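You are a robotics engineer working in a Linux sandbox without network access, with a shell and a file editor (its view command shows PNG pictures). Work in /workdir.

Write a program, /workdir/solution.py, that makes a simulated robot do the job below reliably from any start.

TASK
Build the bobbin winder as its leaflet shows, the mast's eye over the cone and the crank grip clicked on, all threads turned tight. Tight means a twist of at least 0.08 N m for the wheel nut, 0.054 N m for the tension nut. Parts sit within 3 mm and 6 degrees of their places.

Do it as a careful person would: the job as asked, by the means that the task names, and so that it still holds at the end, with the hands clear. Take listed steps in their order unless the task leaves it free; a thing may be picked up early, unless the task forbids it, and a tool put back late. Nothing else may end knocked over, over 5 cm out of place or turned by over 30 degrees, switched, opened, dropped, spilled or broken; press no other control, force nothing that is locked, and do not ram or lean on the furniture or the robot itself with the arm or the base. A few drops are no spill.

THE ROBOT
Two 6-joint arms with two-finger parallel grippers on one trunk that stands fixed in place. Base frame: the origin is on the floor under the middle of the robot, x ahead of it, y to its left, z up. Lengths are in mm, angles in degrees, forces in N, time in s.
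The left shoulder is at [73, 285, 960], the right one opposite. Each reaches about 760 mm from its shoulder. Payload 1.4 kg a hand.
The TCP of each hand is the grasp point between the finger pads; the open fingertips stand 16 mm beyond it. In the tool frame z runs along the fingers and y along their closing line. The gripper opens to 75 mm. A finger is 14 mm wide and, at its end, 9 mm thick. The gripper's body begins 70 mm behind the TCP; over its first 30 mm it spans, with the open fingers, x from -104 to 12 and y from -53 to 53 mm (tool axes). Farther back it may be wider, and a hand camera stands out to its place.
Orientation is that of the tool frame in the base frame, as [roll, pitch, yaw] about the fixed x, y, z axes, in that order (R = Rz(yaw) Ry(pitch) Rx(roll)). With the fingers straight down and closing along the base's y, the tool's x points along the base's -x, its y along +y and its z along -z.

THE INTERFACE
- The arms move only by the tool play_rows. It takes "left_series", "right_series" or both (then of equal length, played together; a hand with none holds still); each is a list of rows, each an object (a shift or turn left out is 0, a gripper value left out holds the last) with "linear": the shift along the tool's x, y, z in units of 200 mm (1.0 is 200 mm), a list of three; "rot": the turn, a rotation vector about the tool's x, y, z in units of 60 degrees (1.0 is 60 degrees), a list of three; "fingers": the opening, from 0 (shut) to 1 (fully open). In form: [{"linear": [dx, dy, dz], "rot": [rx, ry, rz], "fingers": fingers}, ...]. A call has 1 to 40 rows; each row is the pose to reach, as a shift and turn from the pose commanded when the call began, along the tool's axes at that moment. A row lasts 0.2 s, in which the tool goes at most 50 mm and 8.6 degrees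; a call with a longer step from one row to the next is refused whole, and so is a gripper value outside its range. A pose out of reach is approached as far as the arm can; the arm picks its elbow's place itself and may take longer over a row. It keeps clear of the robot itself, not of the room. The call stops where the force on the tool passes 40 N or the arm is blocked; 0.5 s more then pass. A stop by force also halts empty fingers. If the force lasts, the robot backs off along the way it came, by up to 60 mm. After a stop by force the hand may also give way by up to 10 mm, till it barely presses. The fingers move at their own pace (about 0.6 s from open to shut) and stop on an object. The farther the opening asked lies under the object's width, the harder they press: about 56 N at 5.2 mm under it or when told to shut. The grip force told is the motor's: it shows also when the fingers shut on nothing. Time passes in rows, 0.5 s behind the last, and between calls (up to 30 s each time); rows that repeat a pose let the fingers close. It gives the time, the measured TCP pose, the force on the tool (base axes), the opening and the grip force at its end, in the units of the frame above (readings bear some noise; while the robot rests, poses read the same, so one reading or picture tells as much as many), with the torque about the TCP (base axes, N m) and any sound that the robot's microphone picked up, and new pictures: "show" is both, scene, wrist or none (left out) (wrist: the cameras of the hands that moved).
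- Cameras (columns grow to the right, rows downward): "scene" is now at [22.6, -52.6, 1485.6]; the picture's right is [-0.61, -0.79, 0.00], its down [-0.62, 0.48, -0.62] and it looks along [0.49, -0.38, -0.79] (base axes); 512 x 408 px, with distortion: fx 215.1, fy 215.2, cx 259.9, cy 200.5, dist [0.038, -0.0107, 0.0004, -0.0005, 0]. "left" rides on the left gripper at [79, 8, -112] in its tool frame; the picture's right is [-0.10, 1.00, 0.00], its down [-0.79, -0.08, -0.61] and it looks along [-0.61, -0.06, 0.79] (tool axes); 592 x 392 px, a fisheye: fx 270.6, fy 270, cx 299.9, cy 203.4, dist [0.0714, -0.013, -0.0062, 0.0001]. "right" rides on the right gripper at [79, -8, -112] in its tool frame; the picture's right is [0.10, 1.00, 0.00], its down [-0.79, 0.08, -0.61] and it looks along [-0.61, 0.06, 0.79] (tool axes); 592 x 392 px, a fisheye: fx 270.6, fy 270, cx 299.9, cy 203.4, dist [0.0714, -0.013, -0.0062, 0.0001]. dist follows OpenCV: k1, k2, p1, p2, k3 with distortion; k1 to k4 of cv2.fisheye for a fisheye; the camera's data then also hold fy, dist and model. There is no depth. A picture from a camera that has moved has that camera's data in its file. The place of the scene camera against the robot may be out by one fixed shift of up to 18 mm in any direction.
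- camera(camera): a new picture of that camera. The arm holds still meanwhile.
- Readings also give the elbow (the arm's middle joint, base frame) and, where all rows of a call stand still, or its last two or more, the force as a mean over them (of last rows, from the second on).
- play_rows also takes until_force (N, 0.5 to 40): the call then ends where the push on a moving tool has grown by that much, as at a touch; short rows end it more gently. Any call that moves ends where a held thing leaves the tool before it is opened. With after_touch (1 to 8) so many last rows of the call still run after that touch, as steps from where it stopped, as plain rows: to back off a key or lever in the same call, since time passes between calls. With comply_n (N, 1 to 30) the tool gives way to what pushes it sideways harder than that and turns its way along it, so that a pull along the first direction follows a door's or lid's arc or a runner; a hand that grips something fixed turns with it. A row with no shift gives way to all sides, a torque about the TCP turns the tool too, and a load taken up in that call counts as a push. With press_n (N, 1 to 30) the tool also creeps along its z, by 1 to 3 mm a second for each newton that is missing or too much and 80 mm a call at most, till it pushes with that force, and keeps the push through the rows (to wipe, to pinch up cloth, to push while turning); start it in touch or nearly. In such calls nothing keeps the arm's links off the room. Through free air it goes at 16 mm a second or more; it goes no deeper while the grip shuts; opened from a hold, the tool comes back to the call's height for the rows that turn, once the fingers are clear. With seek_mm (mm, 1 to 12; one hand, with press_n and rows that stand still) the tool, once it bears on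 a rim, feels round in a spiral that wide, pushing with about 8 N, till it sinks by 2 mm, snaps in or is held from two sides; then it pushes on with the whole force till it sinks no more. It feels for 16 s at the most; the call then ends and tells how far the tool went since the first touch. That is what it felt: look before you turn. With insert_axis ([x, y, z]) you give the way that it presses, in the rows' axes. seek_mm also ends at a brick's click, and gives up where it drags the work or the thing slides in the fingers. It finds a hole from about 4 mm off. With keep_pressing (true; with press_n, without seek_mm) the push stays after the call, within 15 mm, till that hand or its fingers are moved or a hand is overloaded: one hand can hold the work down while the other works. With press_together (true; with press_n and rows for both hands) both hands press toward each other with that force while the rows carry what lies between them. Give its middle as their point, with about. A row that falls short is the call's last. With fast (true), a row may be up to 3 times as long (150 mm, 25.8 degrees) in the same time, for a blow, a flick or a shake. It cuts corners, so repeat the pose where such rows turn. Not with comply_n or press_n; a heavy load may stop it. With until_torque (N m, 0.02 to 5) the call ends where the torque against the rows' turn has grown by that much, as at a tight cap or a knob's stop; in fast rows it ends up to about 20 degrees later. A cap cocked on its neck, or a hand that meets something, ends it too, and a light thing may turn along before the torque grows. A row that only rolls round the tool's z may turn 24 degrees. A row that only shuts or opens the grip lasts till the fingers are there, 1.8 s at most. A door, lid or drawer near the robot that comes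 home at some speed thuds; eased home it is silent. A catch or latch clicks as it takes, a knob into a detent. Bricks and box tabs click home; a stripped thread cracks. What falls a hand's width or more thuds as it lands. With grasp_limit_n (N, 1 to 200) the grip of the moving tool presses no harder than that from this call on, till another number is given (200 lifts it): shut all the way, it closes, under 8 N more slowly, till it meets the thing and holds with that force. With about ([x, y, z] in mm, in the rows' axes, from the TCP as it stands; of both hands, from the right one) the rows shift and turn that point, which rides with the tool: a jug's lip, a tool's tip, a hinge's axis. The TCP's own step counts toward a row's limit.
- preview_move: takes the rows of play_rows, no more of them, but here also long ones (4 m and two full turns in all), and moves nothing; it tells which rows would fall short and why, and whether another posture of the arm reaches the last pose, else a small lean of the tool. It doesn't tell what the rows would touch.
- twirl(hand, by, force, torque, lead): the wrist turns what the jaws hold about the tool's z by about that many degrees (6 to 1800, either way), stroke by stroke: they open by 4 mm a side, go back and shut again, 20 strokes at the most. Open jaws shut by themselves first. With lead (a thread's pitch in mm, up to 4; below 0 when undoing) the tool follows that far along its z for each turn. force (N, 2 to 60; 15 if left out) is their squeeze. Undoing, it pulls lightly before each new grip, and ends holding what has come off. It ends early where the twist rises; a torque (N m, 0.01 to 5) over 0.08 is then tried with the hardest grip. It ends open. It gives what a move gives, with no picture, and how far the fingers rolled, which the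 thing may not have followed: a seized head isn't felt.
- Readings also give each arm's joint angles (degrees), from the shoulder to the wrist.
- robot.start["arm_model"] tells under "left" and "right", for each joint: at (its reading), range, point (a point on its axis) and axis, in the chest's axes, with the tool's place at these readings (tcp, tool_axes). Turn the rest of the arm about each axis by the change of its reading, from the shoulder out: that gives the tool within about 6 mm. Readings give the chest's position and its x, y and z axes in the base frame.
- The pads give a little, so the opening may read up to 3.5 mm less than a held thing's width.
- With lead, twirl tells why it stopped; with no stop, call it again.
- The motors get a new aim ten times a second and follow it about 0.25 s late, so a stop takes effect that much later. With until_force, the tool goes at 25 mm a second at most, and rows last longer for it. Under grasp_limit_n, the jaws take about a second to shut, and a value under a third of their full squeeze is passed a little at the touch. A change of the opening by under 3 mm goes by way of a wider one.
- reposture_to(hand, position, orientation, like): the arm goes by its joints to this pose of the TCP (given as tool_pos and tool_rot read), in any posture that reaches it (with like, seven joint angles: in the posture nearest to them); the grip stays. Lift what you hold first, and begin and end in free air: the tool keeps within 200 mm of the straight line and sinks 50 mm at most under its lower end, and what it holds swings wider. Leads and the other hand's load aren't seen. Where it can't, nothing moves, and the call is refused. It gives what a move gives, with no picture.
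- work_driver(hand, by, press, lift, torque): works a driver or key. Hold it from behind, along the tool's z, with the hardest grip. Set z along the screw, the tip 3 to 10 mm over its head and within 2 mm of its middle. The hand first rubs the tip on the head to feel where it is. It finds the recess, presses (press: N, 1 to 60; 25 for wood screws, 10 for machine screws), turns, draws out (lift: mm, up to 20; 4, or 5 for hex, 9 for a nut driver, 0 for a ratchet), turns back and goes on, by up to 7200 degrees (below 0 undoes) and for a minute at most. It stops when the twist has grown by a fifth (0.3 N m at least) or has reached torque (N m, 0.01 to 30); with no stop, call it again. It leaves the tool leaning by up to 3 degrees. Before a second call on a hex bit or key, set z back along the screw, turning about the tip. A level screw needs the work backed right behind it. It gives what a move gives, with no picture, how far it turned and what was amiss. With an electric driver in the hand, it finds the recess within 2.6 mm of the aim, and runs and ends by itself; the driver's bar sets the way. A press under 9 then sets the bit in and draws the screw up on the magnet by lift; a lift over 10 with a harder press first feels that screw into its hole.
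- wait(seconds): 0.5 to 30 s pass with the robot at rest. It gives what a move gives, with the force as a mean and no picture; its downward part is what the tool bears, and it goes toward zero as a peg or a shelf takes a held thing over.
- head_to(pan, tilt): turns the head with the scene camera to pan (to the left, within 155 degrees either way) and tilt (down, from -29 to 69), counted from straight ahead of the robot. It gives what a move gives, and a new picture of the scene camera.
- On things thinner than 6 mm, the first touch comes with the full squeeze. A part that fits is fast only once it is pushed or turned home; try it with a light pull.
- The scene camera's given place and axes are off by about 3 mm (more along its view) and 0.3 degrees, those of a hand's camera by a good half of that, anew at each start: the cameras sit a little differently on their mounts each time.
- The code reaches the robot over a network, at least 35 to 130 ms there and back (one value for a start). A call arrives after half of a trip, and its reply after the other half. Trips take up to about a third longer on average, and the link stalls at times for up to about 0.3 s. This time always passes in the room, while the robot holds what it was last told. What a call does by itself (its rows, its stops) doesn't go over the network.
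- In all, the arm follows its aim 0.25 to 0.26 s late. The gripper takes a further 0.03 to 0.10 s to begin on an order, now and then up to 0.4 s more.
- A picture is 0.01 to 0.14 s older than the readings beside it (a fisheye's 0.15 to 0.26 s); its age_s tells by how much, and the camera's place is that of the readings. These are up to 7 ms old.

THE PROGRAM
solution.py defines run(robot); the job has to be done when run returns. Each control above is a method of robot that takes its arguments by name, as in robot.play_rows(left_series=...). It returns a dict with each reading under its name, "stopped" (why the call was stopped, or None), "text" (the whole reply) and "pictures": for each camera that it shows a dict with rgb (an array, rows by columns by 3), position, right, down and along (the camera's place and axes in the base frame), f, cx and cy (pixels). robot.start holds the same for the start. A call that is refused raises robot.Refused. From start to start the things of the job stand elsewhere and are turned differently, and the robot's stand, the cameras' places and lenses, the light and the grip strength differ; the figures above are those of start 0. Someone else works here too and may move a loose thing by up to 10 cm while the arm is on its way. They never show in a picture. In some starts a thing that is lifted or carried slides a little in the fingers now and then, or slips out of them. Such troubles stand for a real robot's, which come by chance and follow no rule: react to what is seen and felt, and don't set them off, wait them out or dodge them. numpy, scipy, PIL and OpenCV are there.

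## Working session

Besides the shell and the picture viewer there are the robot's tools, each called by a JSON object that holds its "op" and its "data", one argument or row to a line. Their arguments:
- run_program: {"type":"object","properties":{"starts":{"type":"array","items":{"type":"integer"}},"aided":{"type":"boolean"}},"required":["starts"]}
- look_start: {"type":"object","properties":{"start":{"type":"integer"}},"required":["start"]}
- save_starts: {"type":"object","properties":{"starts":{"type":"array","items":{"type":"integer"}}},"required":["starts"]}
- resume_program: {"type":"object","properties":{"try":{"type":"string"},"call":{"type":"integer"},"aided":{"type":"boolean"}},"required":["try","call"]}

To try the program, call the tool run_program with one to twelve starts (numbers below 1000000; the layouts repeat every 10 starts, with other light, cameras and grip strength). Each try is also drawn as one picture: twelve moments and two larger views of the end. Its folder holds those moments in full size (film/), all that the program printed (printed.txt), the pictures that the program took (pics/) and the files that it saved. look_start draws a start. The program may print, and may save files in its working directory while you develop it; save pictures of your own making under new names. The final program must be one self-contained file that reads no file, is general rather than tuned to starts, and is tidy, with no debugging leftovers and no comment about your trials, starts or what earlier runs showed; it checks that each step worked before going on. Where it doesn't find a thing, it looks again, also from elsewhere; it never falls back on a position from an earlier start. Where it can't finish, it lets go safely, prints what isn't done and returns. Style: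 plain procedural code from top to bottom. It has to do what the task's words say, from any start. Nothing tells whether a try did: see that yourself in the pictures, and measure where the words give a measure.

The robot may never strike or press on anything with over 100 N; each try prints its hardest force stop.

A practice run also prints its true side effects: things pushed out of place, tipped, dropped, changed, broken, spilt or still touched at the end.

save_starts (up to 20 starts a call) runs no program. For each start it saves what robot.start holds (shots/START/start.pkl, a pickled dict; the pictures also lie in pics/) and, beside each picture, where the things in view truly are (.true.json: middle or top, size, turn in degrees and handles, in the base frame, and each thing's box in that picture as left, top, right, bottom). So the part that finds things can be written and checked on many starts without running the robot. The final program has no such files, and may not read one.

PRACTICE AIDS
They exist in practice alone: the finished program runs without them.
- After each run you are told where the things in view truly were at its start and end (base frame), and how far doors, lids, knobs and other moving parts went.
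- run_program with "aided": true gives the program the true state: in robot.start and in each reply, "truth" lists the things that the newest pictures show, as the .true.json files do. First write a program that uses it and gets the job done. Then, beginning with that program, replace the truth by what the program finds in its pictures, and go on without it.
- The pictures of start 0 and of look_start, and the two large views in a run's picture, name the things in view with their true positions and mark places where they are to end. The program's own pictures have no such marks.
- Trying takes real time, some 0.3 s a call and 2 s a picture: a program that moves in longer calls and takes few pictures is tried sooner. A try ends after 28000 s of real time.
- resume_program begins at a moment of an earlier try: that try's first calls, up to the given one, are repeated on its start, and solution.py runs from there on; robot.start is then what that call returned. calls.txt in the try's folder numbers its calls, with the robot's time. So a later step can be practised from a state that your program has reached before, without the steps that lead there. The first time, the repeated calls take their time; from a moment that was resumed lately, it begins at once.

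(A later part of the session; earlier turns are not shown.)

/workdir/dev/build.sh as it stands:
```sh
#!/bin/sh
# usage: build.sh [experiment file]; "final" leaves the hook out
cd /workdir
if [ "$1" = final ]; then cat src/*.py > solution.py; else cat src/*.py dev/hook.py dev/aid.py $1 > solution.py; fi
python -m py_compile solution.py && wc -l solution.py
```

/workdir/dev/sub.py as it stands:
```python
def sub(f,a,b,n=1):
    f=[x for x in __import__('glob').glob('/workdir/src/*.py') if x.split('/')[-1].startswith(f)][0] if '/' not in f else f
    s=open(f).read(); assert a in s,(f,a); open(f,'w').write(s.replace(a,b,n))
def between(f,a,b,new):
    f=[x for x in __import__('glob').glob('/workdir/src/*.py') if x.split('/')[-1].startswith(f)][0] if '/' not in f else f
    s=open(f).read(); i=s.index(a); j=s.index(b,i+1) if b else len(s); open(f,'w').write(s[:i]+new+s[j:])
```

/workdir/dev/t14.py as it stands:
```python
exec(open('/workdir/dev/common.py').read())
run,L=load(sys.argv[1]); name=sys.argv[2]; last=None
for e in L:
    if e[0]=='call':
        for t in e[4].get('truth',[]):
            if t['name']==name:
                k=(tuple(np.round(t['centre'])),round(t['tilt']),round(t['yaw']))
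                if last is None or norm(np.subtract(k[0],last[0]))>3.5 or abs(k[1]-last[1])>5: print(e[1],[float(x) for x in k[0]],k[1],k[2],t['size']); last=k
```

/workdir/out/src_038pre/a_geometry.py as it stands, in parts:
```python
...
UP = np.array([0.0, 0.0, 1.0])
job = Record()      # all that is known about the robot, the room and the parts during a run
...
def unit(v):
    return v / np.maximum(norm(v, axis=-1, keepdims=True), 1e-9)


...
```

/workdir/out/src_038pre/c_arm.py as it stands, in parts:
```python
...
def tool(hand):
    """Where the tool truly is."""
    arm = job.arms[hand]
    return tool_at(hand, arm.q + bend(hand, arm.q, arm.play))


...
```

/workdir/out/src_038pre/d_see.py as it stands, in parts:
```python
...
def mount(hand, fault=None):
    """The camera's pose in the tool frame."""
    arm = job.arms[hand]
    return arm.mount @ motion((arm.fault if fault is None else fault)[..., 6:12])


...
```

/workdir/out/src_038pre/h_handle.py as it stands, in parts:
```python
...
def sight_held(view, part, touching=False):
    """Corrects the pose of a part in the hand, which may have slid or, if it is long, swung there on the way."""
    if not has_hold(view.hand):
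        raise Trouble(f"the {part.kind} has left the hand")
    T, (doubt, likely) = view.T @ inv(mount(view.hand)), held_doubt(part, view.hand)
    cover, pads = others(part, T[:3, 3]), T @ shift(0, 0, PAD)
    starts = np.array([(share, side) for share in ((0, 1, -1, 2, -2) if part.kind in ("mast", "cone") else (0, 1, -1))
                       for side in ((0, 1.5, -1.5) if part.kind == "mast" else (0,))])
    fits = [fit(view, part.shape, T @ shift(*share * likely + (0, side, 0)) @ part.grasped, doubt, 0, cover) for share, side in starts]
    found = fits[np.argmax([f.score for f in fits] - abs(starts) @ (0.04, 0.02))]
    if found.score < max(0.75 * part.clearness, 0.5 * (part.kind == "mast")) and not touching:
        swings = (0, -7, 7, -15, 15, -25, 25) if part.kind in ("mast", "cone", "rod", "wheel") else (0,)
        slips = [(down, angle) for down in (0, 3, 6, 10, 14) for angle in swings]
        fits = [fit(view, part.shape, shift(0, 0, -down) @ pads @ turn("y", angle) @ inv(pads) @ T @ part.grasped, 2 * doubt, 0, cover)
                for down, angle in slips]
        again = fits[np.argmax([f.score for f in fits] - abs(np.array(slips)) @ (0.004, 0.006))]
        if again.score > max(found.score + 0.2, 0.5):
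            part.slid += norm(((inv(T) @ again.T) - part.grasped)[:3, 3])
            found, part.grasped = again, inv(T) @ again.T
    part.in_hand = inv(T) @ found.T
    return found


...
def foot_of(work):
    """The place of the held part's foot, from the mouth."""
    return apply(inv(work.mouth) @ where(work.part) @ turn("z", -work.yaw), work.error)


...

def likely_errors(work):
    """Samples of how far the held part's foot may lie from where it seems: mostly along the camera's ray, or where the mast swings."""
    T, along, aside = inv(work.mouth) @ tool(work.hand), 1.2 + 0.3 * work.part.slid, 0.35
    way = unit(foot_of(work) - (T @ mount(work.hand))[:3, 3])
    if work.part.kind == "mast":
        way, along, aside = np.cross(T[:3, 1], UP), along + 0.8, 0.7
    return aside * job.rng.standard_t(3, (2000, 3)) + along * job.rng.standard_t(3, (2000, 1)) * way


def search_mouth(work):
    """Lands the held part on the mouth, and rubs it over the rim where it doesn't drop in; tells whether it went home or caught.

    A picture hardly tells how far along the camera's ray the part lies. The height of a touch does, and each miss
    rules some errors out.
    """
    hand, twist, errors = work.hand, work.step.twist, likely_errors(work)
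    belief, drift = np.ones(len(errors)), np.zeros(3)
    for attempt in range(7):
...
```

```bash
cd /workdir; python - <<'E'
exec(open('dev/sub.py').read())
sub('h','''    starts = np.array([(share, side) for share in ((0, 1, -1, 2, -2) if part.kind in ("mast", "cone") else (0, 1, -1))
                       for side in ((0, 1.5, -1.5) if part.kind == "mast" else (0,))])
''','''    shares = {"mast": (0, 1, -1, 2, -2), "cone": (0, 1, -1, 2, -2), "rod": (1, 0, 2)}.get(part.kind, (0, 1, -1))
    starts = np.array([(share, side) for share in shares for side in ((0, 1.5, -1.5) if part.kind == "mast" else (0,))])
''')
sub('h','- abs(starts) @ (0.04, 0.02))]','- abs(starts - starts[0]) @ (0.04, 0.02))]')
between('h','def likely_errors','def search_mouth','''def likely_errors(work):
    """Samples of how far the held part's foot may lie from where it seems: along the camera's ray, and where a long part swings."""
    T, slid = inv(work.mouth) @ tool(work.hand), 0.3 * work.part.slid
    ray, swing = unit(foot_of(work) - (T @ mount(work.hand))[:3, 3]), np.cross(T[:3, 1], UP)
    far, swung, aside = {"mast": (0, 2 + slid, 0.7), "rod": (1.2 + slid, 1, 0.35)}.get(work.part.kind, (1.2 + slid, 0, 0.35))
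    return job.rng.standard_t(3, (2000, 5)) @ np.vstack([far * ray, swung * swing, aside * np.eye(3)])


''')
E
dev/build.sh
```

```text
2856 solution.py
```

{"op": "run_program", "data": {
  "starts": [170,171,173,175,190,191,192,194,196,197,198,199],
  "aided": true
}}

```text
start 170: the program ran to its end; ended at 1526 s after 736 calls; force stops 0; side effects: none; picture: runs/038_start170/film.png
truly, at the start (base frame, mm): winder base middle [572.0, -241.0, 772.0], turned -82.0 degrees; thrust washer middle [402.0, -104.0, 755.0], turned -80.0 degrees; drive wheel middle [468.0, -608.0, 753.0], turned 116.0 degrees; winder spindle middle [496.0, -476.0, 758.0], turned 66.0 degrees; rubber tyre middle [407.0, -299.0, 744.0], turned -126.0 degrees; plastic bobbin middle [342.0, -234.0, 746.0], turned -16.0 degrees; tension disc middle [412.0, -163.0, 755.0], turned -80.0 degrees; tension disc middle [422.0, -222.0, 755.0], turned -80.0 degrees; tension spring middle [383.0, -387.0, 748.0], turned 47.0 degrees; cone rod middle [589.0, -444.0, 788.0], turned -81.0 degrees; cone seat middle [356.0, -513.0, 754.0], turned 75.0 degrees; winding cone middle [280.0, -401.0, 788.0], turned 39.0 degrees; thread mast middle [524.0, -548.0, 748.0], turned 77.0 degrees; wheel nut middle [424.0, -436.0, 745.0], turned 25.0 degrees; crank grip middle [459.0, -349.0, 757.0], turned 119.0 degrees; tension nut middle [296.0, -256.0, 745.0], turned -93.0 degrees
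truly, at the end (base frame, mm): winder base middle [571.0, -241.0, 772.0], turned -82.0 degrees; drive wheel middle [579.0, -292.0, 778.0], turned -143.0 degrees; winder spindle middle [587.0, -348.0, 779.0], turned 24.0 degrees; rubber tyre middle [587.0, -347.0, 769.0], turned 156.0 degrees; plastic bobbin middle [587.0, -347.0, 788.0], turned -49.0 degrees; tension disc middle [543.0, -219.0, 780.0], turned -22.0 degrees; tension disc middle [543.0, -220.0, 775.0], turned -46.0 degrees; tension spring middle [543.0, -219.0, 790.0], turned 75.0 degrees; cone seat middle [552.0, -148.0, 774.0], turned 123.0 degrees; winding cone middle [553.0, -149.0, 812.0], turned 107.0 degrees; thread mast middle [572.0, -170.0, 824.0], turned -82.0 degrees; wheel nut middle [579.0, -293.0, 797.0], turned -72.0 degrees; crank grip middle [560.0, -267.0, 792.0], turned 89.0 degrees; tension nut middle [543.0, -220.0, 803.0], turned 23.0 degrees; rivet post middle [340.0, 150.0, 752.0], turned -90.0 degrees; dome nut middle [400.0, 150.0, 746.0], turned -90.0 degrees

start 171: the program ran to its end; ended at 1536 s after 714 calls; force stops 0; side effects: none; picture: runs/038_start171/film.png
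truly, at the start (base frame, mm): winder base middle [465.0, 166.0, 772.0], turned -33.0 degrees; thrust washer middle [266.0, 175.0, 755.0], turned -42.0 degrees; drive wheel middle [453.0, -85.0, 753.0], turned 125.0 degrees; winder spindle middle [250.0, 81.0, 758.0], turned 180.0 degrees; rubber tyre middle [396.0, 36.0, 744.0], turned -114.0 degrees; plastic bobbin middle [206.0, 208.0, 746.0], turned 58.0 degrees; tension disc middle [311.0, 135.0, 755.0], turned -42.0 degrees; tension disc middle [355.0, 94.0, 755.0], turned -42.0 degrees; tension spring middle [320.0, -62.0, 748.0], turned -120.0 degrees; cone rod middle [642.0, -20.0, 788.0], turned -44.0 degrees; cone seat middle [618.0, -129.0, 754.0], turned 120.0 degrees; winding cone middle [496.0, -254.0, 788.0], turned 149.0 degrees; thread mast middle [513.0, -150.0, 765.0], turned 40.0 degrees; wheel nut middle [368.0, -47.0, 745.0], turned 169.0 degrees; crank grip middle [211.0, 11.0, 757.0], turned -85.0 degrees; tension nut middle [292.0, -10.0, 745.0], turned 162.0 degrees
truly, at the end (base frame, mm): winder base middle [465.0, 166.0, 772.0], turned -33.0 degrees; drive wheel middle [508.0, 137.0, 778.0], turned 115.0 degrees; winder spindle middle [555.0, 107.0, 779.0], turned -142.0 degrees; rubber tyre middle [555.0, 107.0, 769.0], turned -123.0 degrees; tension disc middle [311.0, 135.0, 755.0], turned -42.0 degrees; tension disc middle [355.0, 94.0, 755.0], turned -42.0 degrees; tension spring middle [320.0, -62.0, 748.0], turned -120.0 degrees; cone rod middle [642.0, -20.0, 788.0], turned -44.0 degrees; cone seat middle [618.0, -129.0, 754.0], turned 120.0 degrees; winding cone middle [496.0, -254.0, 788.0], turned 149.0 degrees; thread mast middle [506.0, -49.0, 748.0], turned 17.0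 degrees; wheel nut middle [508.0, 137.0, 797.0], turned 37.0 degrees; crank grip middle [537.0, 151.0, 792.0], turned -7.0 degrees; tension nut middle [292.0, -10.0, 745.0], turned 162.0 degrees; strap ring middle [202.0, 336.0, 755.0], turned -45.0 degrees; ring saddle middle [163.0, 297.0, 757.0], turned -45.0 degrees
Trying the bobbin again: the bobbin isn't where it was
Trying the bobbin again: no hand can bring the bobbin to its place
Trying the bobbin again: no hand can bring the bobbin to its place
Trying the bobbin again: no hand can bring the bobbin to its place
Trying the bobbin again: no hand can bring the bobbin to its place
Trying the bobbin again: no hand can bring the bobbin to its place
Trying the bobbin again: no hand can bring the bobbin to its place
Trying the bobbin again: no hand can bring the bobbin to its place
Trying the bobbin again: no hand can bring the bobbin to its place
Trying the bobbin again: no hand can bring the bobbin to its place
Trying the bobbin again: the bobbin was not found
The left hand didn't get clear: the left arm can't reach that far
Trying the bobbin again: the bobbin was not found
The left hand didn't get clear: the left arm can't reach that far
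Trying the bobbin again: the bobbin was not found
Trying the bobbin again: the bobbin was not found
Not done (the bobbin could not be fitted): bobbin, disc, disc, spring, tension nut, rod, seat, cone, mast

start 173: the program ran to its end; ended at 1504 s after 788 calls; force stops 0; side effects: none; picture: runs/038_start173/film.png
truly, at the start (base frame, mm): winder base middle [487.0, -197.0, 772.0], turned -90.0 degrees; thrust washer middle [340.0, -14.0, 755.0], turned -81.0 degrees; drive wheel middle [343.0, -314.0, 753.0], turned -98.0 degrees; winder spindle middle [208.0, -16.0, 758.0], turned 98.0 degrees; rubber tyre middle [215.0, -149.0, 744.0], turned 131.0 degrees; plastic bobbin middle [262.0, -315.0, 746.0], turned 50.0 degrees; tension disc middle [349.0, -73.0, 755.0], turned -81.0 degrees; tension disc middle [358.0, -133.0, 755.0], turned -81.0 degrees; tension spring middle [247.0, -240.0, 748.0], turned 157.0 degrees; cone rod middle [490.0, -403.0, 788.0], turned -89.0 degrees; cone seat middle [313.0, -211.0, 754.0], turned 174.0 degrees; winding cone middle [288.0, -473.0, 788.0], turned 137.0 degrees; thread mast middle [428.0, -465.0, 748.0], turned -136.0 degrees; wheel nut middle [352.0, 73.0, 745.0], turned -74.0 degrees; crank grip middle [474.0, -4.0, 757.0], turned 34.0 degrees; tension nut middle [213.0, -345.0, 745.0], turned 145.0 degrees
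truly, at the end (base frame, mm): winder base middle [486.0, -197.0, 772.0], turned -90.0 degrees; drive wheel middle [486.0, -249.0, 778.0], turned -100.0 degrees; winder spindle middle [486.0, -305.0, 779.0], turned -13.0 degrees; rubber tyre middle [486.0, -305.0, 769.0], turned 12.0 degrees; plastic bobbin middle [486.0, -305.0, 788.0], turned 61.0 degrees; tension disc middle [461.0, -172.0, 780.0], turned -111.0 degrees; tension disc middle [461.0, -172.0, 775.0], turned -132.0 degrees; tension spring middle [461.0, -171.0, 790.0], turned -93.0 degrees; cone seat middle [481.0, -102.0, 774.0], turned 165.0 degrees; winding cone middle [480.0, -102.0, 812.0], turned -132.0 degrees; thread mast middle [499.0, -128.0, 825.0], turned -90.0 degrees; wheel nut middle [486.0, -249.0, 797.0], turned 84.0 degrees; crank grip middle [454.0, -244.0, 792.0], turned -6.0 degrees; tension nut middle [461.0, -172.0, 803.0], turned 45.0 degrees; rivet post middle [240.0, 250.0, 752.0], turned -90.0 degrees; dome nut middle [300.0, 250.0, 746.0], turned -90.0 degrees

start 175: the program ran to its end; ended at 2496 s after 1115 calls; force stops 1, the hardest at 40 N; side effects: bw tyre on the floor; picture: runs/038_start175/film.png
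truly, at the start (base frame, mm): winder base middle [486.0, 178.0, 772.0], turned -45.0 degrees; thrust washer middle [280.0, 213.0, 755.0], turned -74.0 degrees; drive wheel middle [529.0, -59.0, 753.0], turned -41.0 degrees; winder spindle middle [549.0, 242.0, 758.0], turned -138.0 degrees; rubber tyre middle [686.0, -59.0, 744.0], turned -55.0 degrees; plastic bobbin middle [629.0, -114.0, 746.0], turned 37.0 degrees; tension disc middle [297.0, 156.0, 755.0], turned -74.0 degrees; tension disc middle [314.0, 98.0, 755.0], turned -74.0 degrees; tension spring middle [470.0, 10.0, 748.0], turned -104.0 degrees; cone rod middle [652.0, 85.0, 788.0], turned -30.0 degrees; cone seat middle [257.0, 35.0, 754.0], turned 23.0 degrees; winding cone middle [518.0, -224.0, 788.0], turned -180.0 degrees; thread mast middle [716.0, 6.0, 759.0], turned -5.0 degrees; wheel nut middle [377.0, 33.0, 745.0], turned 78.0 degrees; crank grip middle [333.0, -16.0, 757.0], turned -59.0 degrees; tension nut middle [506.0, 44.0, 745.0], turned -64.0 degrees
truly, at the end (base frame, mm): winder base middle [487.0, 178.0, 772.0], turned -45.0 degrees; drive wheel middle [523.0, 142.0, 778.0], turned -66.0 degrees; winder spindle middle [562.0, 102.0, 779.0], turned -149.0 degrees; plastic bobbin middle [562.0, 102.0, 788.0], turned 126.0 degrees; tension disc middle [451.0, 179.0, 780.0], turned -34.0 degrees; tension disc middle [452.0, 179.0, 775.0], turned -25.0 degrees; cone seat middle [417.0, 243.0, 774.0], turned 74.0 degrees; winding cone middle [416.0, 243.0, 812.0], turned -137.0 degrees; thread mast middle [700.0, 12.0, 748.0], turned -17.0 degrees; wheel nut middle [523.0, 141.0, 797.0], turned -58.0 degrees; crank grip middle [494.0, 129.0, 792.0], turned 12.0 degrees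; tension nut middle [451.0, 179.0, 803.0], turned -144.0 degrees; ring saddle middle [198.0, 332.0, 757.0], turned -45.0 degrees; strap ring middle [237.0, 371.0, 755.0], turned -45.0 degrees; leather washer middle [272.0, 407.0, 755.0], turned -45.0 degrees; fittings board middle [205.0, 403.0, 746.0], turned -45.0 degrees
Trying the bobbin again: the bobbin isn't where it was
Trying the bobbin again: the bobbin isn't where it was
Trying the mast again: the fingers missed the mast
Trying the mast again: no hand can bring the mast to its place
Trying the mast again: no hand can bring the mast to its place
Trying the mast again: no hand can bring the mast to its place
Trying the mast again: no hand can bring the mast to its place
Trying the mast again: no hand can bring the mast to its place
Trying the mast again: no hand can bring the mast to its place
Trying the mast again: no hand can bring the mast to its place
Trying the mast again: no hand can bring the mast to its place
Trying the mast again: no hand can bring the mast to its place
Trying the mast again: no hand can bring the mast to its place
Trying the mast again: no hand can bring the mast to its place
Trying the mast again: no hand can bring the mast to its place
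Trying the mast again: no hand can bring the mast to its place
Not done (the mast could not be fitted): mast

start 190: the program ran to its end; ended at 1852 s after 850 calls; force stops 0; side effects: none; picture: runs/038_start190/film.png
truly, at the start (base frame, mm): winder base middle [572.0, -241.0, 772.0], turned -82.0 degrees; thrust washer middle [402.0, -104.0, 755.0], turned -80.0 degrees; drive wheel middle [468.0, -608.0, 753.0], turned 116.0 degrees; winder spindle middle [496.0, -476.0, 758.0], turned 66.0 degrees; rubber tyre middle [407.0, -299.0, 744.0], turned -126.0 degrees; plastic bobbin middle [342.0, -234.0, 746.0], turned -16.0 degrees; tension disc middle [412.0, -163.0, 755.0], turned -80.0 degrees; tension disc middle [422.0, -222.0, 755.0], turned -80.0 degrees; tension spring middle [383.0, -387.0, 748.0], turned 47.0 degrees; cone rod middle [589.0, -444.0, 788.0], turned -81.0 degrees; cone seat middle [356.0, -513.0, 754.0], turned 75.0 degrees; winding cone middle [280.0, -401.0, 788.0], turned 39.0 degrees; thread mast middle [524.0, -548.0, 748.0], turned 77.0 degrees; wheel nut middle [424.0, -436.0, 745.0], turned 25.0 degrees; crank grip middle [459.0, -349.0, 757.0], turned 119.0 degrees; tension nut middle [296.0, -256.0, 745.0], turned -93.0 degrees
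truly, at the end (base frame, mm): winder base middle [572.0, -241.0, 772.0], turned -82.0 degrees; drive wheel middle [579.0, -292.0, 778.0], turned -135.0 degrees; winder spindle middle [587.0, -348.0, 779.0], turned 38.0 degrees; rubber tyre middle [587.0, -348.0, 769.0], turned 158.0 degrees; plastic bobbin middle [587.0, -347.0, 788.0], turned -49.0 degrees; tension disc middle [543.0, -219.0, 775.0], turned -32.0 degrees; tension disc middle [543.0, -219.0, 780.0], turned -81.0 degrees; tension spring middle [543.0, -219.0, 790.0], turned 86.0 degrees; cone seat middle [554.0, -147.0, 774.0], turned 105.0 degrees; winding cone middle [553.0, -149.0, 812.0], turned 107.0 degrees; thread mast middle [572.0, -169.0, 824.0], turned -82.0 degrees; wheel nut middle [579.0, -292.0, 797.0], turned -74.0 degrees; crank grip middle [556.0, -269.0, 792.0], turned 88.0 degrees; tension nut middle [543.0, -220.0, 803.0], turned 42.0 degrees; rivet post middle [340.0, 150.0, 752.0], turned -90.0 degrees; rivet post middle [340.0, 102.0, 752.0], turned -90.0 degrees
Trying the seat again: the seat didn't go on

start 191: the program ran to its end; ended at 2143 s after 972 calls; force stops 0; side effects: none; picture: runs/038_start191/film.png
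truly, at the start (base frame, mm): winder base middle [465.0, 166.0, 772.0], turned -33.0 degrees; thrust washer middle [266.0, 175.0, 755.0], turned -42.0 degrees; drive wheel middle [453.0, -85.0, 753.0], turned 125.0 degrees; winder spindle middle [250.0, 81.0, 758.0], turned 180.0 degrees; rubber tyre middle [396.0, 36.0, 744.0], turned -114.0 degrees; plastic bobbin middle [206.0, 208.0, 746.0], turned 58.0 degrees; tension disc middle [311.0, 135.0, 755.0], turned -42.0 degrees; tension disc middle [355.0, 94.0, 755.0], turned -42.0 degrees; tension spring middle [320.0, -62.0, 748.0], turned -120.0 degrees; cone rod middle [642.0, -20.0, 788.0], turned -44.0 degrees; cone seat middle [618.0, -129.0, 754.0], turned 120.0 degrees; winding cone middle [496.0, -254.0, 788.0], turned 149.0 degrees; thread mast middle [513.0, -150.0, 765.0], turned 40.0 degrees; wheel nut middle [368.0, -47.0, 745.0], turned 169.0 degrees; crank grip middle [211.0, 11.0, 757.0], turned -85.0 degrees; tension nut middle [292.0, -10.0, 745.0], turned 162.0 degrees
truly, at the end (base frame, mm): winder base middle [465.0, 166.0, 772.0], turned -33.0 degrees; drive wheel middle [508.0, 138.0, 778.0], turned -156.0 degrees; winder spindle middle [555.0, 107.0, 779.0], turned -137.0 degrees; rubber tyre middle [555.0, 107.0, 769.0], turned -112.0 degrees; plastic bobbin middle [556.0, 107.0, 788.0], turned -142.0 degrees; tension disc middle [430.0, 159.0, 780.0], turned -33.0 degrees; tension disc middle [430.0, 159.0, 775.0], turned -13.0 degrees; tension spring middle [429.0, 160.0, 790.0], turned -76.0 degrees; cone seat middle [382.0, 214.0, 774.0], turned -116.0 degrees; winding cone middle [382.0, 214.0, 812.0], turned -151.0 degrees; thread mast middle [412.0, 214.0, 824.0], turned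 -33.0 degrees; wheel nut middle [508.0, 137.0, 797.0], turned 47.0 degrees; crank grip middle [495.0, 167.0, 792.0], turned 46.0 degrees; tension nut middle [430.0, 159.0, 803.0], turned -11.0 degrees; strap ring middle [201.0, 336.0, 755.0], turned -45.0 degrees; ring saddle middle [163.0, 297.0, 757.0], turned -45.0 degrees
Trying the spring again: the spring isn't where it was
Trying the seat again: the seat didn't go on
Trying the seat again: the seat didn't go on

start 192: the program ran to its end; ended at 1780 s after 871 calls; force stops 0; side effects: none; picture: runs/038_start192/film.png
truly, at the start (base frame, mm): winder base middle [544.0, 168.0, 772.0], turned 141.0 degrees; thrust washer middle [368.0, 122.0, 755.0], turned -43.0 degrees; drive wheel middle [632.0, -73.0, 753.0], turned -133.0 degrees; winder spindle middle [456.0, -102.0, 758.0], turned -34.0 degrees; rubber tyre middle [388.0, -8.0, 744.0], turned -118.0 degrees; plastic bobbin middle [293.0, 42.0, 746.0], turned 127.0 degrees; tension disc middle [411.0, 81.0, 755.0], turned -43.0 degrees; tension disc middle [455.0, 39.0, 755.0], turned -43.0 degrees; tension spring middle [475.0, 104.0, 748.0], turned 170.0 degrees; cone rod middle [690.0, 64.0, 788.0], turned -41.0 degrees; cone seat middle [540.0, -34.0, 754.0], turned 119.0 degrees; winding cone middle [526.0, -196.0, 788.0], turned 33.0 degrees; thread mast middle [692.0, -200.0, 748.0], turned 101.0 degrees; wheel nut middle [445.0, -36.0, 745.0], turned -64.0 degrees; crank grip middle [335.0, 221.0, 757.0], turned 14.0 degrees; tension nut middle [658.0, -183.0, 745.0], turned -73.0 degrees
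truly, at the end (base frame, mm): winder base middle [544.0, 168.0, 772.0], turned 141.0 degrees; drive wheel middle [504.0, 201.0, 778.0], turned -39.0 degrees; winder spindle middle [460.0, 237.0, 779.0], turned -24.0 degrees; rubber tyre middle [460.0, 237.0, 769.0], turned -112.0 degrees; plastic bobbin middle [460.0, 237.0, 788.0], turned 144.0 degrees; tension disc middle [580.0, 172.0, 780.0], turned -30.0 degrees; tension disc middle [580.0, 172.0, 775.0], turned -20.0 degrees; tension spring middle [579.0, 173.0, 790.0], turned 176.0 degrees; cone seat middle [622.0, 113.0, 774.0], turned 155.0 degrees; winding cone middle [622.0, 113.0, 812.0], turned 68.0 degrees; thread mast middle [591.0, 115.0, 825.0], turned 141.0 degrees; wheel nut middle [504.0, 201.0, 797.0], turned 178.0 degrees; crank grip middle [484.0, 176.0, 792.0], turned 104.0 degrees; tension nut middle [579.0, 172.0, 803.0], turned 118.0 degrees; ring saddle middle [205.0, 325.0, 757.0], turned -45.0 degrees; ring saddle middle [269.0, 262.0, 757.0], turned -45.0 degrees
Trying the tension nut again: the fingers missed the mast
Trying the tension nut again: the right arm was stopped: stopped in row 7 (right hand): the held thing left the tool; the commanded pose is now the measured one

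start 194: the program ran to its end; ended at 3075 s after 1364 calls; force stops 0; side effects: none; picture: runs/038_start194/film.png
truly, at the start (base frame, mm): winder base middle [552.0, 203.0, 772.0], turned -48.0 degrees; thrust washer middle [338.0, 206.0, 755.0], turned -45.0 degrees; drive wheel middle [575.0, -41.0, 753.0], turned 77.0 degrees; winder spindle middle [356.0, 59.0, 758.0], turned -127.0 degrees; rubber tyre middle [393.0, 295.0, 744.0], turned -150.0 degrees; plastic bobbin middle [313.0, 82.0, 746.0], turned 162.0 degrees; tension disc middle [380.0, 163.0, 755.0], turned -45.0 degrees; tension disc middle [423.0, 121.0, 755.0], turned -45.0 degrees; tension spring middle [551.0, -161.0, 748.0], turned -141.0 degrees; cone rod middle [681.0, 81.0, 788.0], turned -39.0 degrees; cone seat middle [497.0, 51.0, 754.0], turned 132.0 degrees; winding cone middle [619.0, -138.0, 788.0], turned 131.0 degrees; thread mast middle [664.0, -70.0, 749.0], turned 81.0 degrees; wheel nut middle [258.0, 188.0, 745.0], turned 70.0 degrees; crank grip middle [430.0, 194.0, 757.0], turned -174.0 degrees; tension nut middle [663.0, 16.0, 745.0], turned -163.0 degrees
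truly, at the end (base frame, mm): winder base middle [552.0, 203.0, 772.0], turned -48.0 degrees; drive wheel middle [586.0, 164.0, 778.0], turned 179.0 degrees; winder spindle middle [624.0, 123.0, 779.0], turned -115.0 degrees; rubber tyre middle [624.0, 123.0, 769.0], turned -177.0 degrees; plastic bobbin middle [624.0, 123.0, 788.0], turned -146.0 degrees; tension disc middle [517.0, 205.0, 775.0], turned -27.0 degrees; tension disc middle [516.0, 205.0, 780.0], turned -38.0 degrees; tension spring middle [516.0, 204.0, 790.0], turned -114.0 degrees; cone seat middle [484.0, 270.0, 774.0], turned 155.0 degrees; winding cone middle [483.0, 270.0, 812.0], turned 174.0 degrees; thread mast middle [513.0, 263.0, 824.0], turned -48.0 degrees; wheel nut middle [587.0, 164.0, 797.0], turned -29.0 degrees; crank grip middle [587.0, 196.0, 792.0], turned -118.0 degrees; tension nut middle [516.0, 204.0, 803.0], turned 44.0 degrees; ring saddle middle [233.0, 368.0, 757.0], turned -45.0 degrees; dome nut middle [208.0, 287.0, 746.0], turned -45.0 degrees
Trying the bobbin again: the bobbin isn't where it was
Trying the mast again: the mast didn't go on
Trying the mast again: the mast has left the hand
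Trying the mast again: the mast isn't where it was
Trying the mast again: something holds the left arm back

start 196: the program ran to its end; ended at 1745 s after 845 calls; force stops 0; side effects: none; picture: runs/038_start196/film.png
truly, at the start (base frame, mm): winder base middle [432.0, 217.0, 772.0], turned -50.0 degrees; thrust washer middle [252.0, 123.0, 755.0], turned -81.0 degrees; drive wheel middle [531.0, -44.0, 753.0], turned 117.0 degrees; winder spindle middle [371.0, -124.0, 758.0], turned -7.0 degrees; rubber tyre middle [249.0, 266.0, 744.0], turned -25.0 degrees; plastic bobbin middle [344.0, -71.0, 746.0], turned 146.0 degrees; tension disc middle [262.0, 64.0, 755.0], turned -81.0 degrees; tension disc middle [271.0, 5.0, 755.0], turned -81.0 degrees; tension spring middle [433.0, -165.0, 748.0], turned 29.0 degrees; cone rod middle [584.0, 90.0, 788.0], turned -46.0 degrees; cone seat middle [701.0, -28.0, 754.0], turned -160.0 degrees; winding cone middle [534.0, -212.0, 788.0], turned 8.0 degrees; thread mast middle [680.0, -105.0, 750.0], turned -49.0 degrees; wheel nut middle [438.0, 75.0, 745.0], turned -21.0 degrees; crank grip middle [366.0, 145.0, 757.0], turned 0.0 degrees; tension nut middle [411.0, -38.0, 745.0], turned -139.0 degrees
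truly, at the end (base frame, mm): winder base middle [432.0, 217.0, 772.0], turned -50.0 degrees; drive wheel middle [465.0, 177.0, 778.0], turned -148.0 degrees; winder spindle middle [502.0, 135.0, 779.0], turned -5.0 degrees; rubber tyre middle [502.0, 135.0, 769.0], turned -1.0 degrees; plastic bobbin middle [502.0, 135.0, 788.0], turned 153.0 degrees; tension disc middle [397.0, 220.0, 775.0], turned -30.0 degrees; tension disc middle [396.0, 220.0, 780.0], turned -30.0 degrees; tension spring middle [397.0, 220.0, 790.0], turned 63.0 degrees; cone seat middle [366.0, 285.0, 774.0], turned -91.0 degrees; winding cone middle [367.0, 287.0, 812.0], turned 84.0 degrees; thread mast middle [396.0, 279.0, 824.0], turned -50.0 degrees; wheel nut middle [465.0, 177.0, 797.0], turned -100.0 degrees; crank grip middle [449.0, 204.0, 792.0], turned -25.0 degrees; tension nut middle [397.0, 220.0, 803.0], turned 43.0 degrees; strap ring middle [202.0, 336.0, 755.0], turned -45.0 degrees; ring saddle middle [163.0, 297.0, 757.0], turned -45.0 degrees
Trying the seat again: the fingers missed the mast

start 197: the program ran to its end; ended at 1472 s after 713 calls; force stops 0; side effects: none; picture: runs/038_start197/film.png
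truly, at the start (base frame, mm): winder base middle [522.0, -210.0, 772.0], turned 72.0 degrees; thrust washer middle [390.0, -170.0, 755.0], turned -90.0 degrees; drive wheel middle [421.0, -620.0, 753.0], turned -175.0 degrees; winder spindle middle [270.0, -196.0, 758.0], turned 98.0 degrees; rubber tyre middle [356.0, -527.0, 744.0], turned -84.0 degrees; plastic bobbin middle [364.0, -92.0, 746.0], turned 90.0 degrees; tension disc middle [390.0, -230.0, 755.0], turned -90.0 degrees; tension disc middle [390.0, -290.0, 755.0], turned -90.0 degrees; tension spring middle [507.0, -611.0, 748.0], turned 75.0 degrees; cone rod middle [577.0, -500.0, 788.0], turned -94.0 degrees; cone seat middle [365.0, -367.0, 754.0], turned -65.0 degrees; winding cone middle [504.0, -404.0, 788.0], turned -48.0 degrees; thread mast middle [366.0, -508.0, 748.0], turned -156.0 degrees; wheel nut middle [318.0, -102.0, 745.0], turned -124.0 degrees; crank grip middle [329.0, -197.0, 757.0], turned 177.0 degrees; tension nut middle [440.0, -412.0, 745.0], turned 163.0 degrees
truly, at the end (base frame, mm): winder base middle [522.0, -210.0, 772.0], turned 72.0 degrees; drive wheel middle [538.0, -161.0, 778.0], turned -92.0 degrees; winder spindle middle [555.0, -107.0, 779.0], turned 90.0 degrees; rubber tyre middle [554.0, -107.0, 769.0], turned -30.0 degrees; plastic bobbin middle [555.0, -107.0, 788.0], turned 94.0 degrees; tension disc middle [537.0, -242.0, 780.0], turned -128.0 degrees; cone seat middle [497.0, -301.0, 774.0], turned -52.0 degrees; winding cone middle [498.0, -302.0, 812.0], turned -35.0 degrees; thread mast middle [489.0, -273.0, 824.0], turned 72.0 degrees; wheel nut middle [538.0, -160.0, 797.0], turned 74.0 degrees; crank grip middle [506.0, -159.0,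 792.0], turned 162.0 degrees; tension nut middle [538.0, -241.0, 803.0], turned -13.0 degrees; disc board middle [390.0, -230.0, 746.0], turned -90.0 degrees; stiffener strip middle [435.0, 325.0, 754.0], turned -90.0 degrees; rivet post middle [290.0, 100.0, 752.0], turned -90.0 degrees; dome nut middle [350.0, 100.0, 746.0], turned -90.0 degrees
Trying the mast again: the mast has left the hand

start 198: the program ran to its end; ended at 1761 s after 825 calls; force stops 0; side effects: none; picture: runs/038_start198/film.png
truly, at the start (base frame, mm): winder base middle [523.0, 51.0, 772.0], turned -35.0 degrees; thrust washer middle [325.0, 85.0, 755.0], turned -45.0 degrees; drive wheel middle [540.0, -182.0, 753.0], turned -48.0 degrees; winder spindle middle [264.0, 121.0, 758.0], turned 173.0 degrees; rubber tyre middle [302.0, -31.0, 744.0], turned 124.0 degrees; plastic bobbin middle [523.0, -289.0, 746.0], turned -155.0 degrees; tension disc middle [368.0, 42.0, 755.0], turned -45.0 degrees; tension disc middle [410.0, 0.0, 755.0], turned -45.0 degrees; tension spring middle [347.0, -106.0, 748.0], turned -52.0 degrees; cone rod middle [696.0, -54.0, 788.0], turned -59.0 degrees; cone seat middle [426.0, 216.0, 754.0], turned 157.0 degrees; winding cone middle [583.0, -265.0, 788.0], turned -67.0 degrees; thread mast middle [655.0, -100.0, 764.0], turned 22.0 degrees; wheel nut middle [393.0, -123.0, 745.0], turned -121.0 degrees; crank grip middle [472.0, -73.0, 757.0], turned 88.0 degrees; tension nut middle [291.0, 176.0, 745.0], turned 112.0 degrees
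truly, at the end (base frame, mm): winder base middle [523.0, 51.0, 772.0], turned -35.0 degrees; drive wheel middle [565.0, 22.0, 778.0], turned -63.0 degrees; winder spindle middle [611.0, -11.0, 779.0], turned -148.0 degrees; rubber tyre middle [611.0, -11.0, 769.0], turned 146.0 degrees; plastic bobbin middle [611.0, -11.0, 788.0], turned -126.0 degrees; tension disc middle [488.0, 46.0, 780.0], turned -35.0 degrees; cone seat middle [443.0, 103.0, 774.0], turned 148.0 degrees; winding cone middle [444.0, 102.0, 812.0], turned -17.0 degrees; thread mast middle [472.0, 101.0, 824.0], turned -35.0 degrees; wheel nut middle [566.0, 21.0, 797.0], turned 88.0 degrees; crank grip middle [537.0, 7.0, 792.0], turned 100.0 degrees; tension nut middle [488.0, 45.0, 803.0], turned -40.0 degrees; strap ring middle [209.0, 329.0, 755.0], turned -45.0 degrees; ring saddle middle [170.0, 290.0, 757.0], turned -45.0 degrees; strap ring middle [272.0, 265.0, 755.0], turned -45.0 degrees; leather washer middle [244.0, 364.0, 755.0], turned -45.0 degrees

start 199: the program ran to its end; ended at 2045 s after 1038 calls; force stops 0; side effects: none; picture: runs/038_start199/film.png
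truly, at the start (base frame, mm): winder base middle [563.0, 168.0, 772.0], turned 135.0 degrees; thrust washer middle [337.0, 119.0, 755.0], turned -36.0 degrees; drive wheel middle [642.0, -180.0, 753.0], turned -144.0 degrees; winder spindle middle [519.0, 50.0, 758.0], turned -122.0 degrees; rubber tyre middle [389.0, 216.0, 744.0], turned -160.0 degrees; plastic bobbin middle [544.0, -93.0, 746.0], turned -173.0 degrees; tension disc middle [385.0, 83.0, 755.0], turned -36.0 degrees; tension disc middle [434.0, 48.0, 755.0], turned -36.0 degrees; cone rod middle [663.0, 25.0, 789.0], turned -50.0 degrees; cone seat middle [487.0, -10.0, 754.0], turned 117.0 degrees; winding cone middle [489.0, -120.0, 788.0], turned 81.0 degrees; thread mast middle [734.0, -23.0, 765.0], turned 39.0 degrees; wheel nut middle [424.0, 150.0, 745.0], turned -14.0 degrees; crank grip middle [274.0, 219.0, 757.0], turned -55.0 degrees; tension nut middle [325.0, 12.0, 745.0], turned -144.0 degrees; ring saddle middle [233.0, 297.0, 757.0], turned -45.0 degrees
truly, at the end (base frame, mm): winder base middle [563.0, 168.0, 772.0], turned 135.0 degrees; drive wheel middle [527.0, 204.0, 778.0], turned -45.0 degrees; winder spindle middle [487.0, 244.0, 779.0], turned -124.0 degrees; rubber tyre middle [486.0, 245.0, 769.0], turned 172.0 degrees; plastic bobbin middle [487.0, 245.0, 788.0], turned -124.0 degrees; tension disc middle [599.0, 168.0, 780.0], turned -15.0 degrees; tension disc middle [599.0, 168.0, 775.0], turned -15.0 degrees; tension spring middle [599.0, 168.0, 790.0], turned -83.0 degrees; cone seat middle [634.0, 105.0, 774.0], turned 149.0 degrees; winding cone middle [634.0, 105.0, 812.0], turned 112.0 degrees; thread mast middle [822.0, -4.0, 748.0], turned 95.0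 degrees; wheel nut middle [527.0, 205.0, 797.0], turned -137.0 degrees; crank grip middle [504.0, 182.0, 792.0], turned 46.0 degrees; tension nut middle [599.0, 168.0, 803.0], turned 18.0 degrees; ring saddle middle [233.0, 297.0, 757.0], turned -45.0 degrees; strap ring middle [272.0, 336.0, 755.0], turned -45.0 degrees
Trying the rod again: the fingers missed the mast
Trying the rod again: no hand can bring the rod to its place
Trying the mast again: no hand can bring the mast to its place
Trying the mast again: no hand can bring the mast to its place
Trying the mast again: no hand can bring the mast to its place
Trying the mast again: no hand can bring the mast to its place
Trying the mast again: no hand can bring the mast to its place
Trying the mast again: no hand can bring the mast to its place
Trying the mast again: no hand can bring the mast to its place
Trying the mast again: no hand can bring the mast to its place
Trying the mast again: no hand can bring the mast to its place
Trying the mast again: no hand can bring the mast to its place
Trying the mast again: no hand can bring the mast to its place
Trying the mast again: no hand can bring the mast to its place
Trying the mast again: no hand can bring the mast to its place
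Trying the mast again: something holds the right arm back
Not done (the mast could not be fitted): mast
```

```bash
cd /workdir; grep -A70 "STEP bobbin 0" runs/038_start171/log.txt | cut -c1-200; echo; python dev/t14.py 038_start171 "bobbin"
```

```text
[365 814] STEP bobbin 0
[368 821]  pick bobbin left tilt -30 at [ 4.  1. 18.]
[371 827]   see bobbin pick 0.2 0.01 [3.3 0.  0.1]
[371 827] PRINT Trying the bobbin again: the bobbin isn't where it was
[377 837] STEP bobbin 1
[383 846]  FIND AGAIN bobbin
[389 857]  find bobbin True 2 [6.3 1.8 0.  0. ]
[389 857]  detour bobbin 999
[389 857] PRINT Trying the bobbin again: no hand can bring the bobbin to its place
[395 869] STEP bobbin 2
[403 884]  detour bobbin 999
[403 884] PRINT Trying the bobbin again: no hand can bring the bobbin to its place
[411 901] STEP bobbin 3
[416 913]  detour bobbin 999
[416 913] PRINT Trying the bobbin again: no hand can bring the bobbin to its place
[422 923] STEP bobbin 4
[425 928]  detour bobbin 999
[425 928] PRINT Trying the bobbin again: no hand can bring the bobbin to its place
[433 945] STEP bobbin 5
[438 957]  detour bobbin 999
[438 957] PRINT Trying the bobbin again: no hand can bring the bobbin to its place
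[442 963]   takeover moved [ 0.  -0.3  0.3 -0.4  0.  -0.1] 1.0
[446 974] STEP bobbin 6
[451 987]  detour bobbin 999
[451 987] PRINT Trying the bobbin again: no hand can bring the bobbin to its place
[459 1003] STEP bobbin 7
[464 1015]  detour bobbin 999
[464 1015] PRINT Trying the bobbin again: no hand can bring the bobbin to its place
[472 1031] STEP bobbin 8
[477 1043]  detour bobbin 999
[477 1043] PRINT Trying the bobbin again: no hand can bring the bobbin to its place
[485 1059] STEP bobbin 9
[493 1074]  detour bobbin 999
[493 1074] PRINT Trying the bobbin again: no hand can bring the bobbin to its place
[497 1080]   takeover moved [ 0.1 -0.3  0.4 -0.4  0.  -0.1] 1.1
[501 1090] STEP bobbin 10
[509 1105]  FIND AGAIN bobbin
[522 1131]  find bobbin False 3 
[554 1201]   takeover moved [ 0.1 -0.1  0.4 -0.3 -0.1 -0.1] 2.7
[559 1210]  find bobbin False 12 
[559 1210] PRINT Trying the bobbin again: the bobbin was not found
[561 1213] PRINT The left hand didn't get clear: the left arm can't reach that far
[564 1218] STEP bobbin 11
[564 1218]  FIND AGAIN bobbin
[599 1298]  find bobbin False 9 
[599 1298] PRINT Trying the bobbin again: the bobbin was not found
[601 1301] PRINT The left hand didn't get clear: the left arm can't reach that far
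[604 1305] STEP bobbin 12
[604 1305]  FIND AGAIN bobbin
[619 1330]   takeover moved [ 0.1  0.1 -0.5  0.2 -0.1 -0.1] 1.0
[640 1382]   takeover moved [ 0.1  0.3 -0.4  0.4 -0.   0. ] 3.5
[650 1407]  find bobbin False 12 
[650 1407] PRINT Trying the bobbin again: the bobbin was not found
[658 1422] STEP bobbin 13
[658 1422]  FIND AGAIN bobbin
[693 1499]   takeover moved [-0.2  0.2 -0.7  0.4  0.   0. ] 2.5
[699 1510]   takeover moved [ 0.  -0.2  0.5 -0.4 -0.  -0. ] 2.6
[706 1524]  find bobbin False 12 
[706 1524] PRINT Trying the bobbin again: the bobbin was not found
[709 1528] PRINT Not done (the bobbin could not be fitted): bobbin, disc, disc, spring, tension nut, rod, seat, cone, mast
[714 1536] END cpu 227.4
```

```bash
cd /workdir; sed -n '/STEP tyre 0/,/STEP disc 0/p' runs/038_start175/log.txt | cut -c1-200;  python dev/t14.py 038_start175 "bobbin tyre"
```

```text
[325 754] STEP tyre 0
[331 768]   takeover moved [ 0.1  0.6 -0.6  0.5  0.1  0.1] 1.1
[333 770]  FIND AGAIN tyre
[334 771]   takeover moved [ 0.  -0.2  1.4 -0.6 -0.  -0. ] 1.3
[341 786]  find tyre True 2 [-2.8 -2.6 -0.5  0. ]
[341 786]  DRAG tyre right 2 [-80.   0.   0.] lean 55 from [701. -38. 740.] spot [ 0. -0.  9.]
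[358 831]  FIND AGAIN tyre
[362 844]   TEXT None ['heard: thud']
[371 862]  find tyre True 3 [ 401.6 -522.3 -730.5   90. ]
[371 862]  pick tyre left tilt 20 at [-3.  2. 19.]
[374 870]   see tyre pick 0.46 0.65 [3.2 0.1 1.1]
[378 879]   see tyre pick 0.46 0.72 [-0.2 -0.2  0.1]
[382 888]   TEXT stopped in row 1 (left hand): the force on the tool passed its limit at 40 N (the readings are from after the stop); the commanded pose is now the measured one ['stops so far: 1, the 
[384 890]  picked w 30.0 sc 0.34 slip [-0.  -0.1  0.   0.1 -0.   0.1] err [ 403.  -522.9 -772.7   90. ]
[384 890]  work yaw 30.0 stroke 0.0 tilt 19
[387 895]   near [ 0.3 -0.3 28. ] true [ 172.1 -569.9 -772.    90. ] slip [-0.8  0.5 -1. ] sc 0.16 0.61
[389 898]   near [-1.3  1.6  6.3] true [ 172.1 -569.9 -772.    90. ] slip [-0.7  0.5 -1. ] sc 0.26 0.89
[390 902]   in? True [-10.4  -2.9 -13. ]
[392 907]   push 4 [ -6.5  -1.5 -25.2]
[393 907]   touch [ -4.3  -0.1 -22.7] true [ 172.1 -569.9 -772.    90. ] slip [ 1.  -0.4  1.3] sc 0.6 0.89
[393 907]   lowered True
[405 929]  seated False 3 seen [0.2 0.1 9.1] true [ 172.1 -569.9 -753.6   90. ]
[405 929] RESULT tyre False cpu 114
[410 943] STEP tyre 1
[410 943]  pick tyre left tilt 20 at [-3.  1. 19.]
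[413 948]   see tyre pick 0.48 0.36 [ 0.5 -1.7 -0.8]
[416 954]   see tyre pick 0.31 0.29 [ 0.5 -0.3 -0.7]
[417 956]  picked w 16.4 sc 0.6 slip [ 0.  0. -0. -0.  0.  0.] err [ 170.5 -570.5 -758.2   90. ]
[417 956]  work yaw 30.64 stroke 0.0 tilt 20
[418 956]   touch [  1.5   0.4 -13.4] true [ 172.1 -569.9 -772.    90. ] slip [-0.1 -0.  -0.1] sc 0.59 0.93
[418 956]   in? True [  1.5   0.4 -13.4]
[420 961]   push 3 [  1.1   0.1 -14.4]
[421 961]   touch [  1.2   0.4 -13.4] true [ 172.1 -569.9 -772.    90. ] slip [-0.1 -0.1 -0. ] sc 0.59 0.86
[422 970]   rub [0. 0.] 2.0 [  1.    0.4 -13. ]
[424 974]   push 5 [  0.7  -0.1 -13.8]
[425 974]   touch [ -1.6   0.5 -13.3] true [ 172.1 -569.9 -772.    90. ] slip [0.1 0.1 0.1] sc 0.63 0.76
[426 983]   rub [0.7 0.2] 2.5 [ -1.1   2.  -12.7]
[428 988]   push 7 [ -1.7   0.7 -13.8]
[429 988]   touch [ -2.6   0.5 -13.5] true [ 172.1 -569.9 -772.    90. ] slip [0.3 0.3 0.1] sc 0.66 0.71
[430 997]   rub [0. 0.] 3.0 [ -1.1   0.3 -12.2]
[432 1002]   push 9 [ -2.1  -0.6 -13.5]
[433 1002]   touch [  1.2  -0.2 -14.1] true [ 172.1 -569.9 -772.    90. ] slip [-0.6  0.2 -0.7] sc 0.55 0.87
[433 1002]   lowered False
[433 1002]   withdraw
[440 1011]   near [-0.7 -1.8 23.6] true [ 172.1 -569.9 -772.    90. ] slip [-0.2 -0.1 -0.1] sc 0.46 0.83
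[442 1014]   near [-0.9 -0.2  6.1] true [ 172.1 -569.9 -772.    90. ] slip [-0.   0.1 -0.1] sc 0.46 0.91
[443 1018]   in? True [-0.4  1.3 -8. ]
[446 1023]   push 4 [ -0.    0.2 -14.3]
[447 1023]   touch [ -1.4   0.3 -13.3] true [ 172.1 -569.9 -772.    90. ] slip [ 0.1  0.2 -0. ] sc 0.51 0.77
[448 1032]   rub [-0.  0.] 2.0 [ -0.5   1.  -12.6]
[450 1037]   push 5 [ -1.5   0.5 -13.4]
[451 1037]   touch [  0.3   0.3 -13.5] true [ 172.1 -569.9 -772.    90. ] slip [ 0.  0. -0.] sc 0.56 0.74
[452 1046]   rub [-0.2  0.6] 2.5 [  0.1   1.4 -12.7]
[454 1050]   push 7 [  0.3  -0.  -14.1]
[455 1050]   touch [  1.    0.8 -13.4] true [ 172.1 -569.9 -772.    90. ] slip [ 0.1  0.3 -0. ] sc 0.56 0.78
[456 1060]   rub [-0.  0.] 3.0 [  0.7   1.8 -12.4]
[458 1064]   push 9 [  0.3   0.7 -13.9]
[459 1064]   touch [  4.1   1.1 -13.6] true [ 172.1 -569.9 -772.    90. ] slip [ 0.9 -0.6  1.3] sc 0.52 0.69
[459 1064]   lowered True
[463 1070]  seated True 1 seen [ 0.3 -0.1  0.5] true [ 172.1 -569.9 -753.6   90. ]
[463 1070] RESULT tyre True cpu 122
[463 1070] CHECKPOINT tyre
[463 1070] STEP bobbin 0
[468 1083]  pick bobbin right tilt 45 at [-5.  4. 17.]
[469 1084]   takeover moved [ 0.   0.4 -0.1  0.1  0.   0.1] 1.5
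[471 1087]   see bobbin pick 0.38 0.41 [1.1 1.  1.1]
[471 1087] PRINT Trying the bobbin again: the bobbin isn't where it was
[479 1102] STEP bobbin 1
[484 1115]  pick bobbin right tilt 45 at [-2.  6. 17.]
[485 1116]   takeover moved [-0.1  0.2 -0.6  0.3  0.1  0. ] 1.4
[487 1118]   see bobbin pick 0.17 0.05 [3.1 5.5 1.6]
[487 1118] PRINT Trying the bobbin again: the bobbin isn't where it was
[495 1133] STEP bobbin 2
[495 1133]  FIND AGAIN bobbin
[498 1139]  find bobbin True 1 [-0.4 -1.4  0.   0. ]
[498 1139]  DRAG bobbin right 8 [-80.   0.   0.] lean 40 from [644. -92. 740.] spot [ 0.  0. 12.]
[512 1178]  pick bobbin left tilt 40 at [ 1.  6. 18.]
[515 1181]   see bobbin pick 0.78 0.88 [-0.8 -0.3 -0.2]
[519 1190]   see bobbin pick 0.44 0.57 [ 0.1  0.2 -0.3]
[525 1200]  picked w 18.6 sc 0.75 slip [ 0.1  0.1  0.  -0.1  0.4 -1.1] err [-1.7 -0.3  0.5  1. ]
[525 1200]  work yaw 170.0 stroke 0.0 tilt 40
[528 1206]   near [ 0.  -2.9 14. ] true [-1.2 -3.5 13.9  0. ] slip [-0.1  0.4 -1.2] sc 0.65 0.8
[530 1209]   near [ 0.6 -0.1  5.4] true [-0.5 -1.4  5.9  0. ] slip [-0.1  0.4 -1.2] sc 0.67 0.8
[531 1213]   in? True [-1.  -1.5 -5.3]
[533 1218]   push 4 [ -0.9  -0.9 -15.4]
[534 1218]   touch [ -0.5  -0.1 -14.5] true [ -1.2  -0.7 -14.1   0. ] slip [-0.1  0.4 -1.2] sc 0.65 0.76
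[534 1218]   lowered True
[538 1222]  seated True 1 seen [-0.6  0.1  0.2] true [-1.2 -0.7  0.5  0. ]
[538 1222] RESULT bobbin True cpu 133
[538 1222] CHECKPOINT bobbin
[538 1222] STEP disc 0
```

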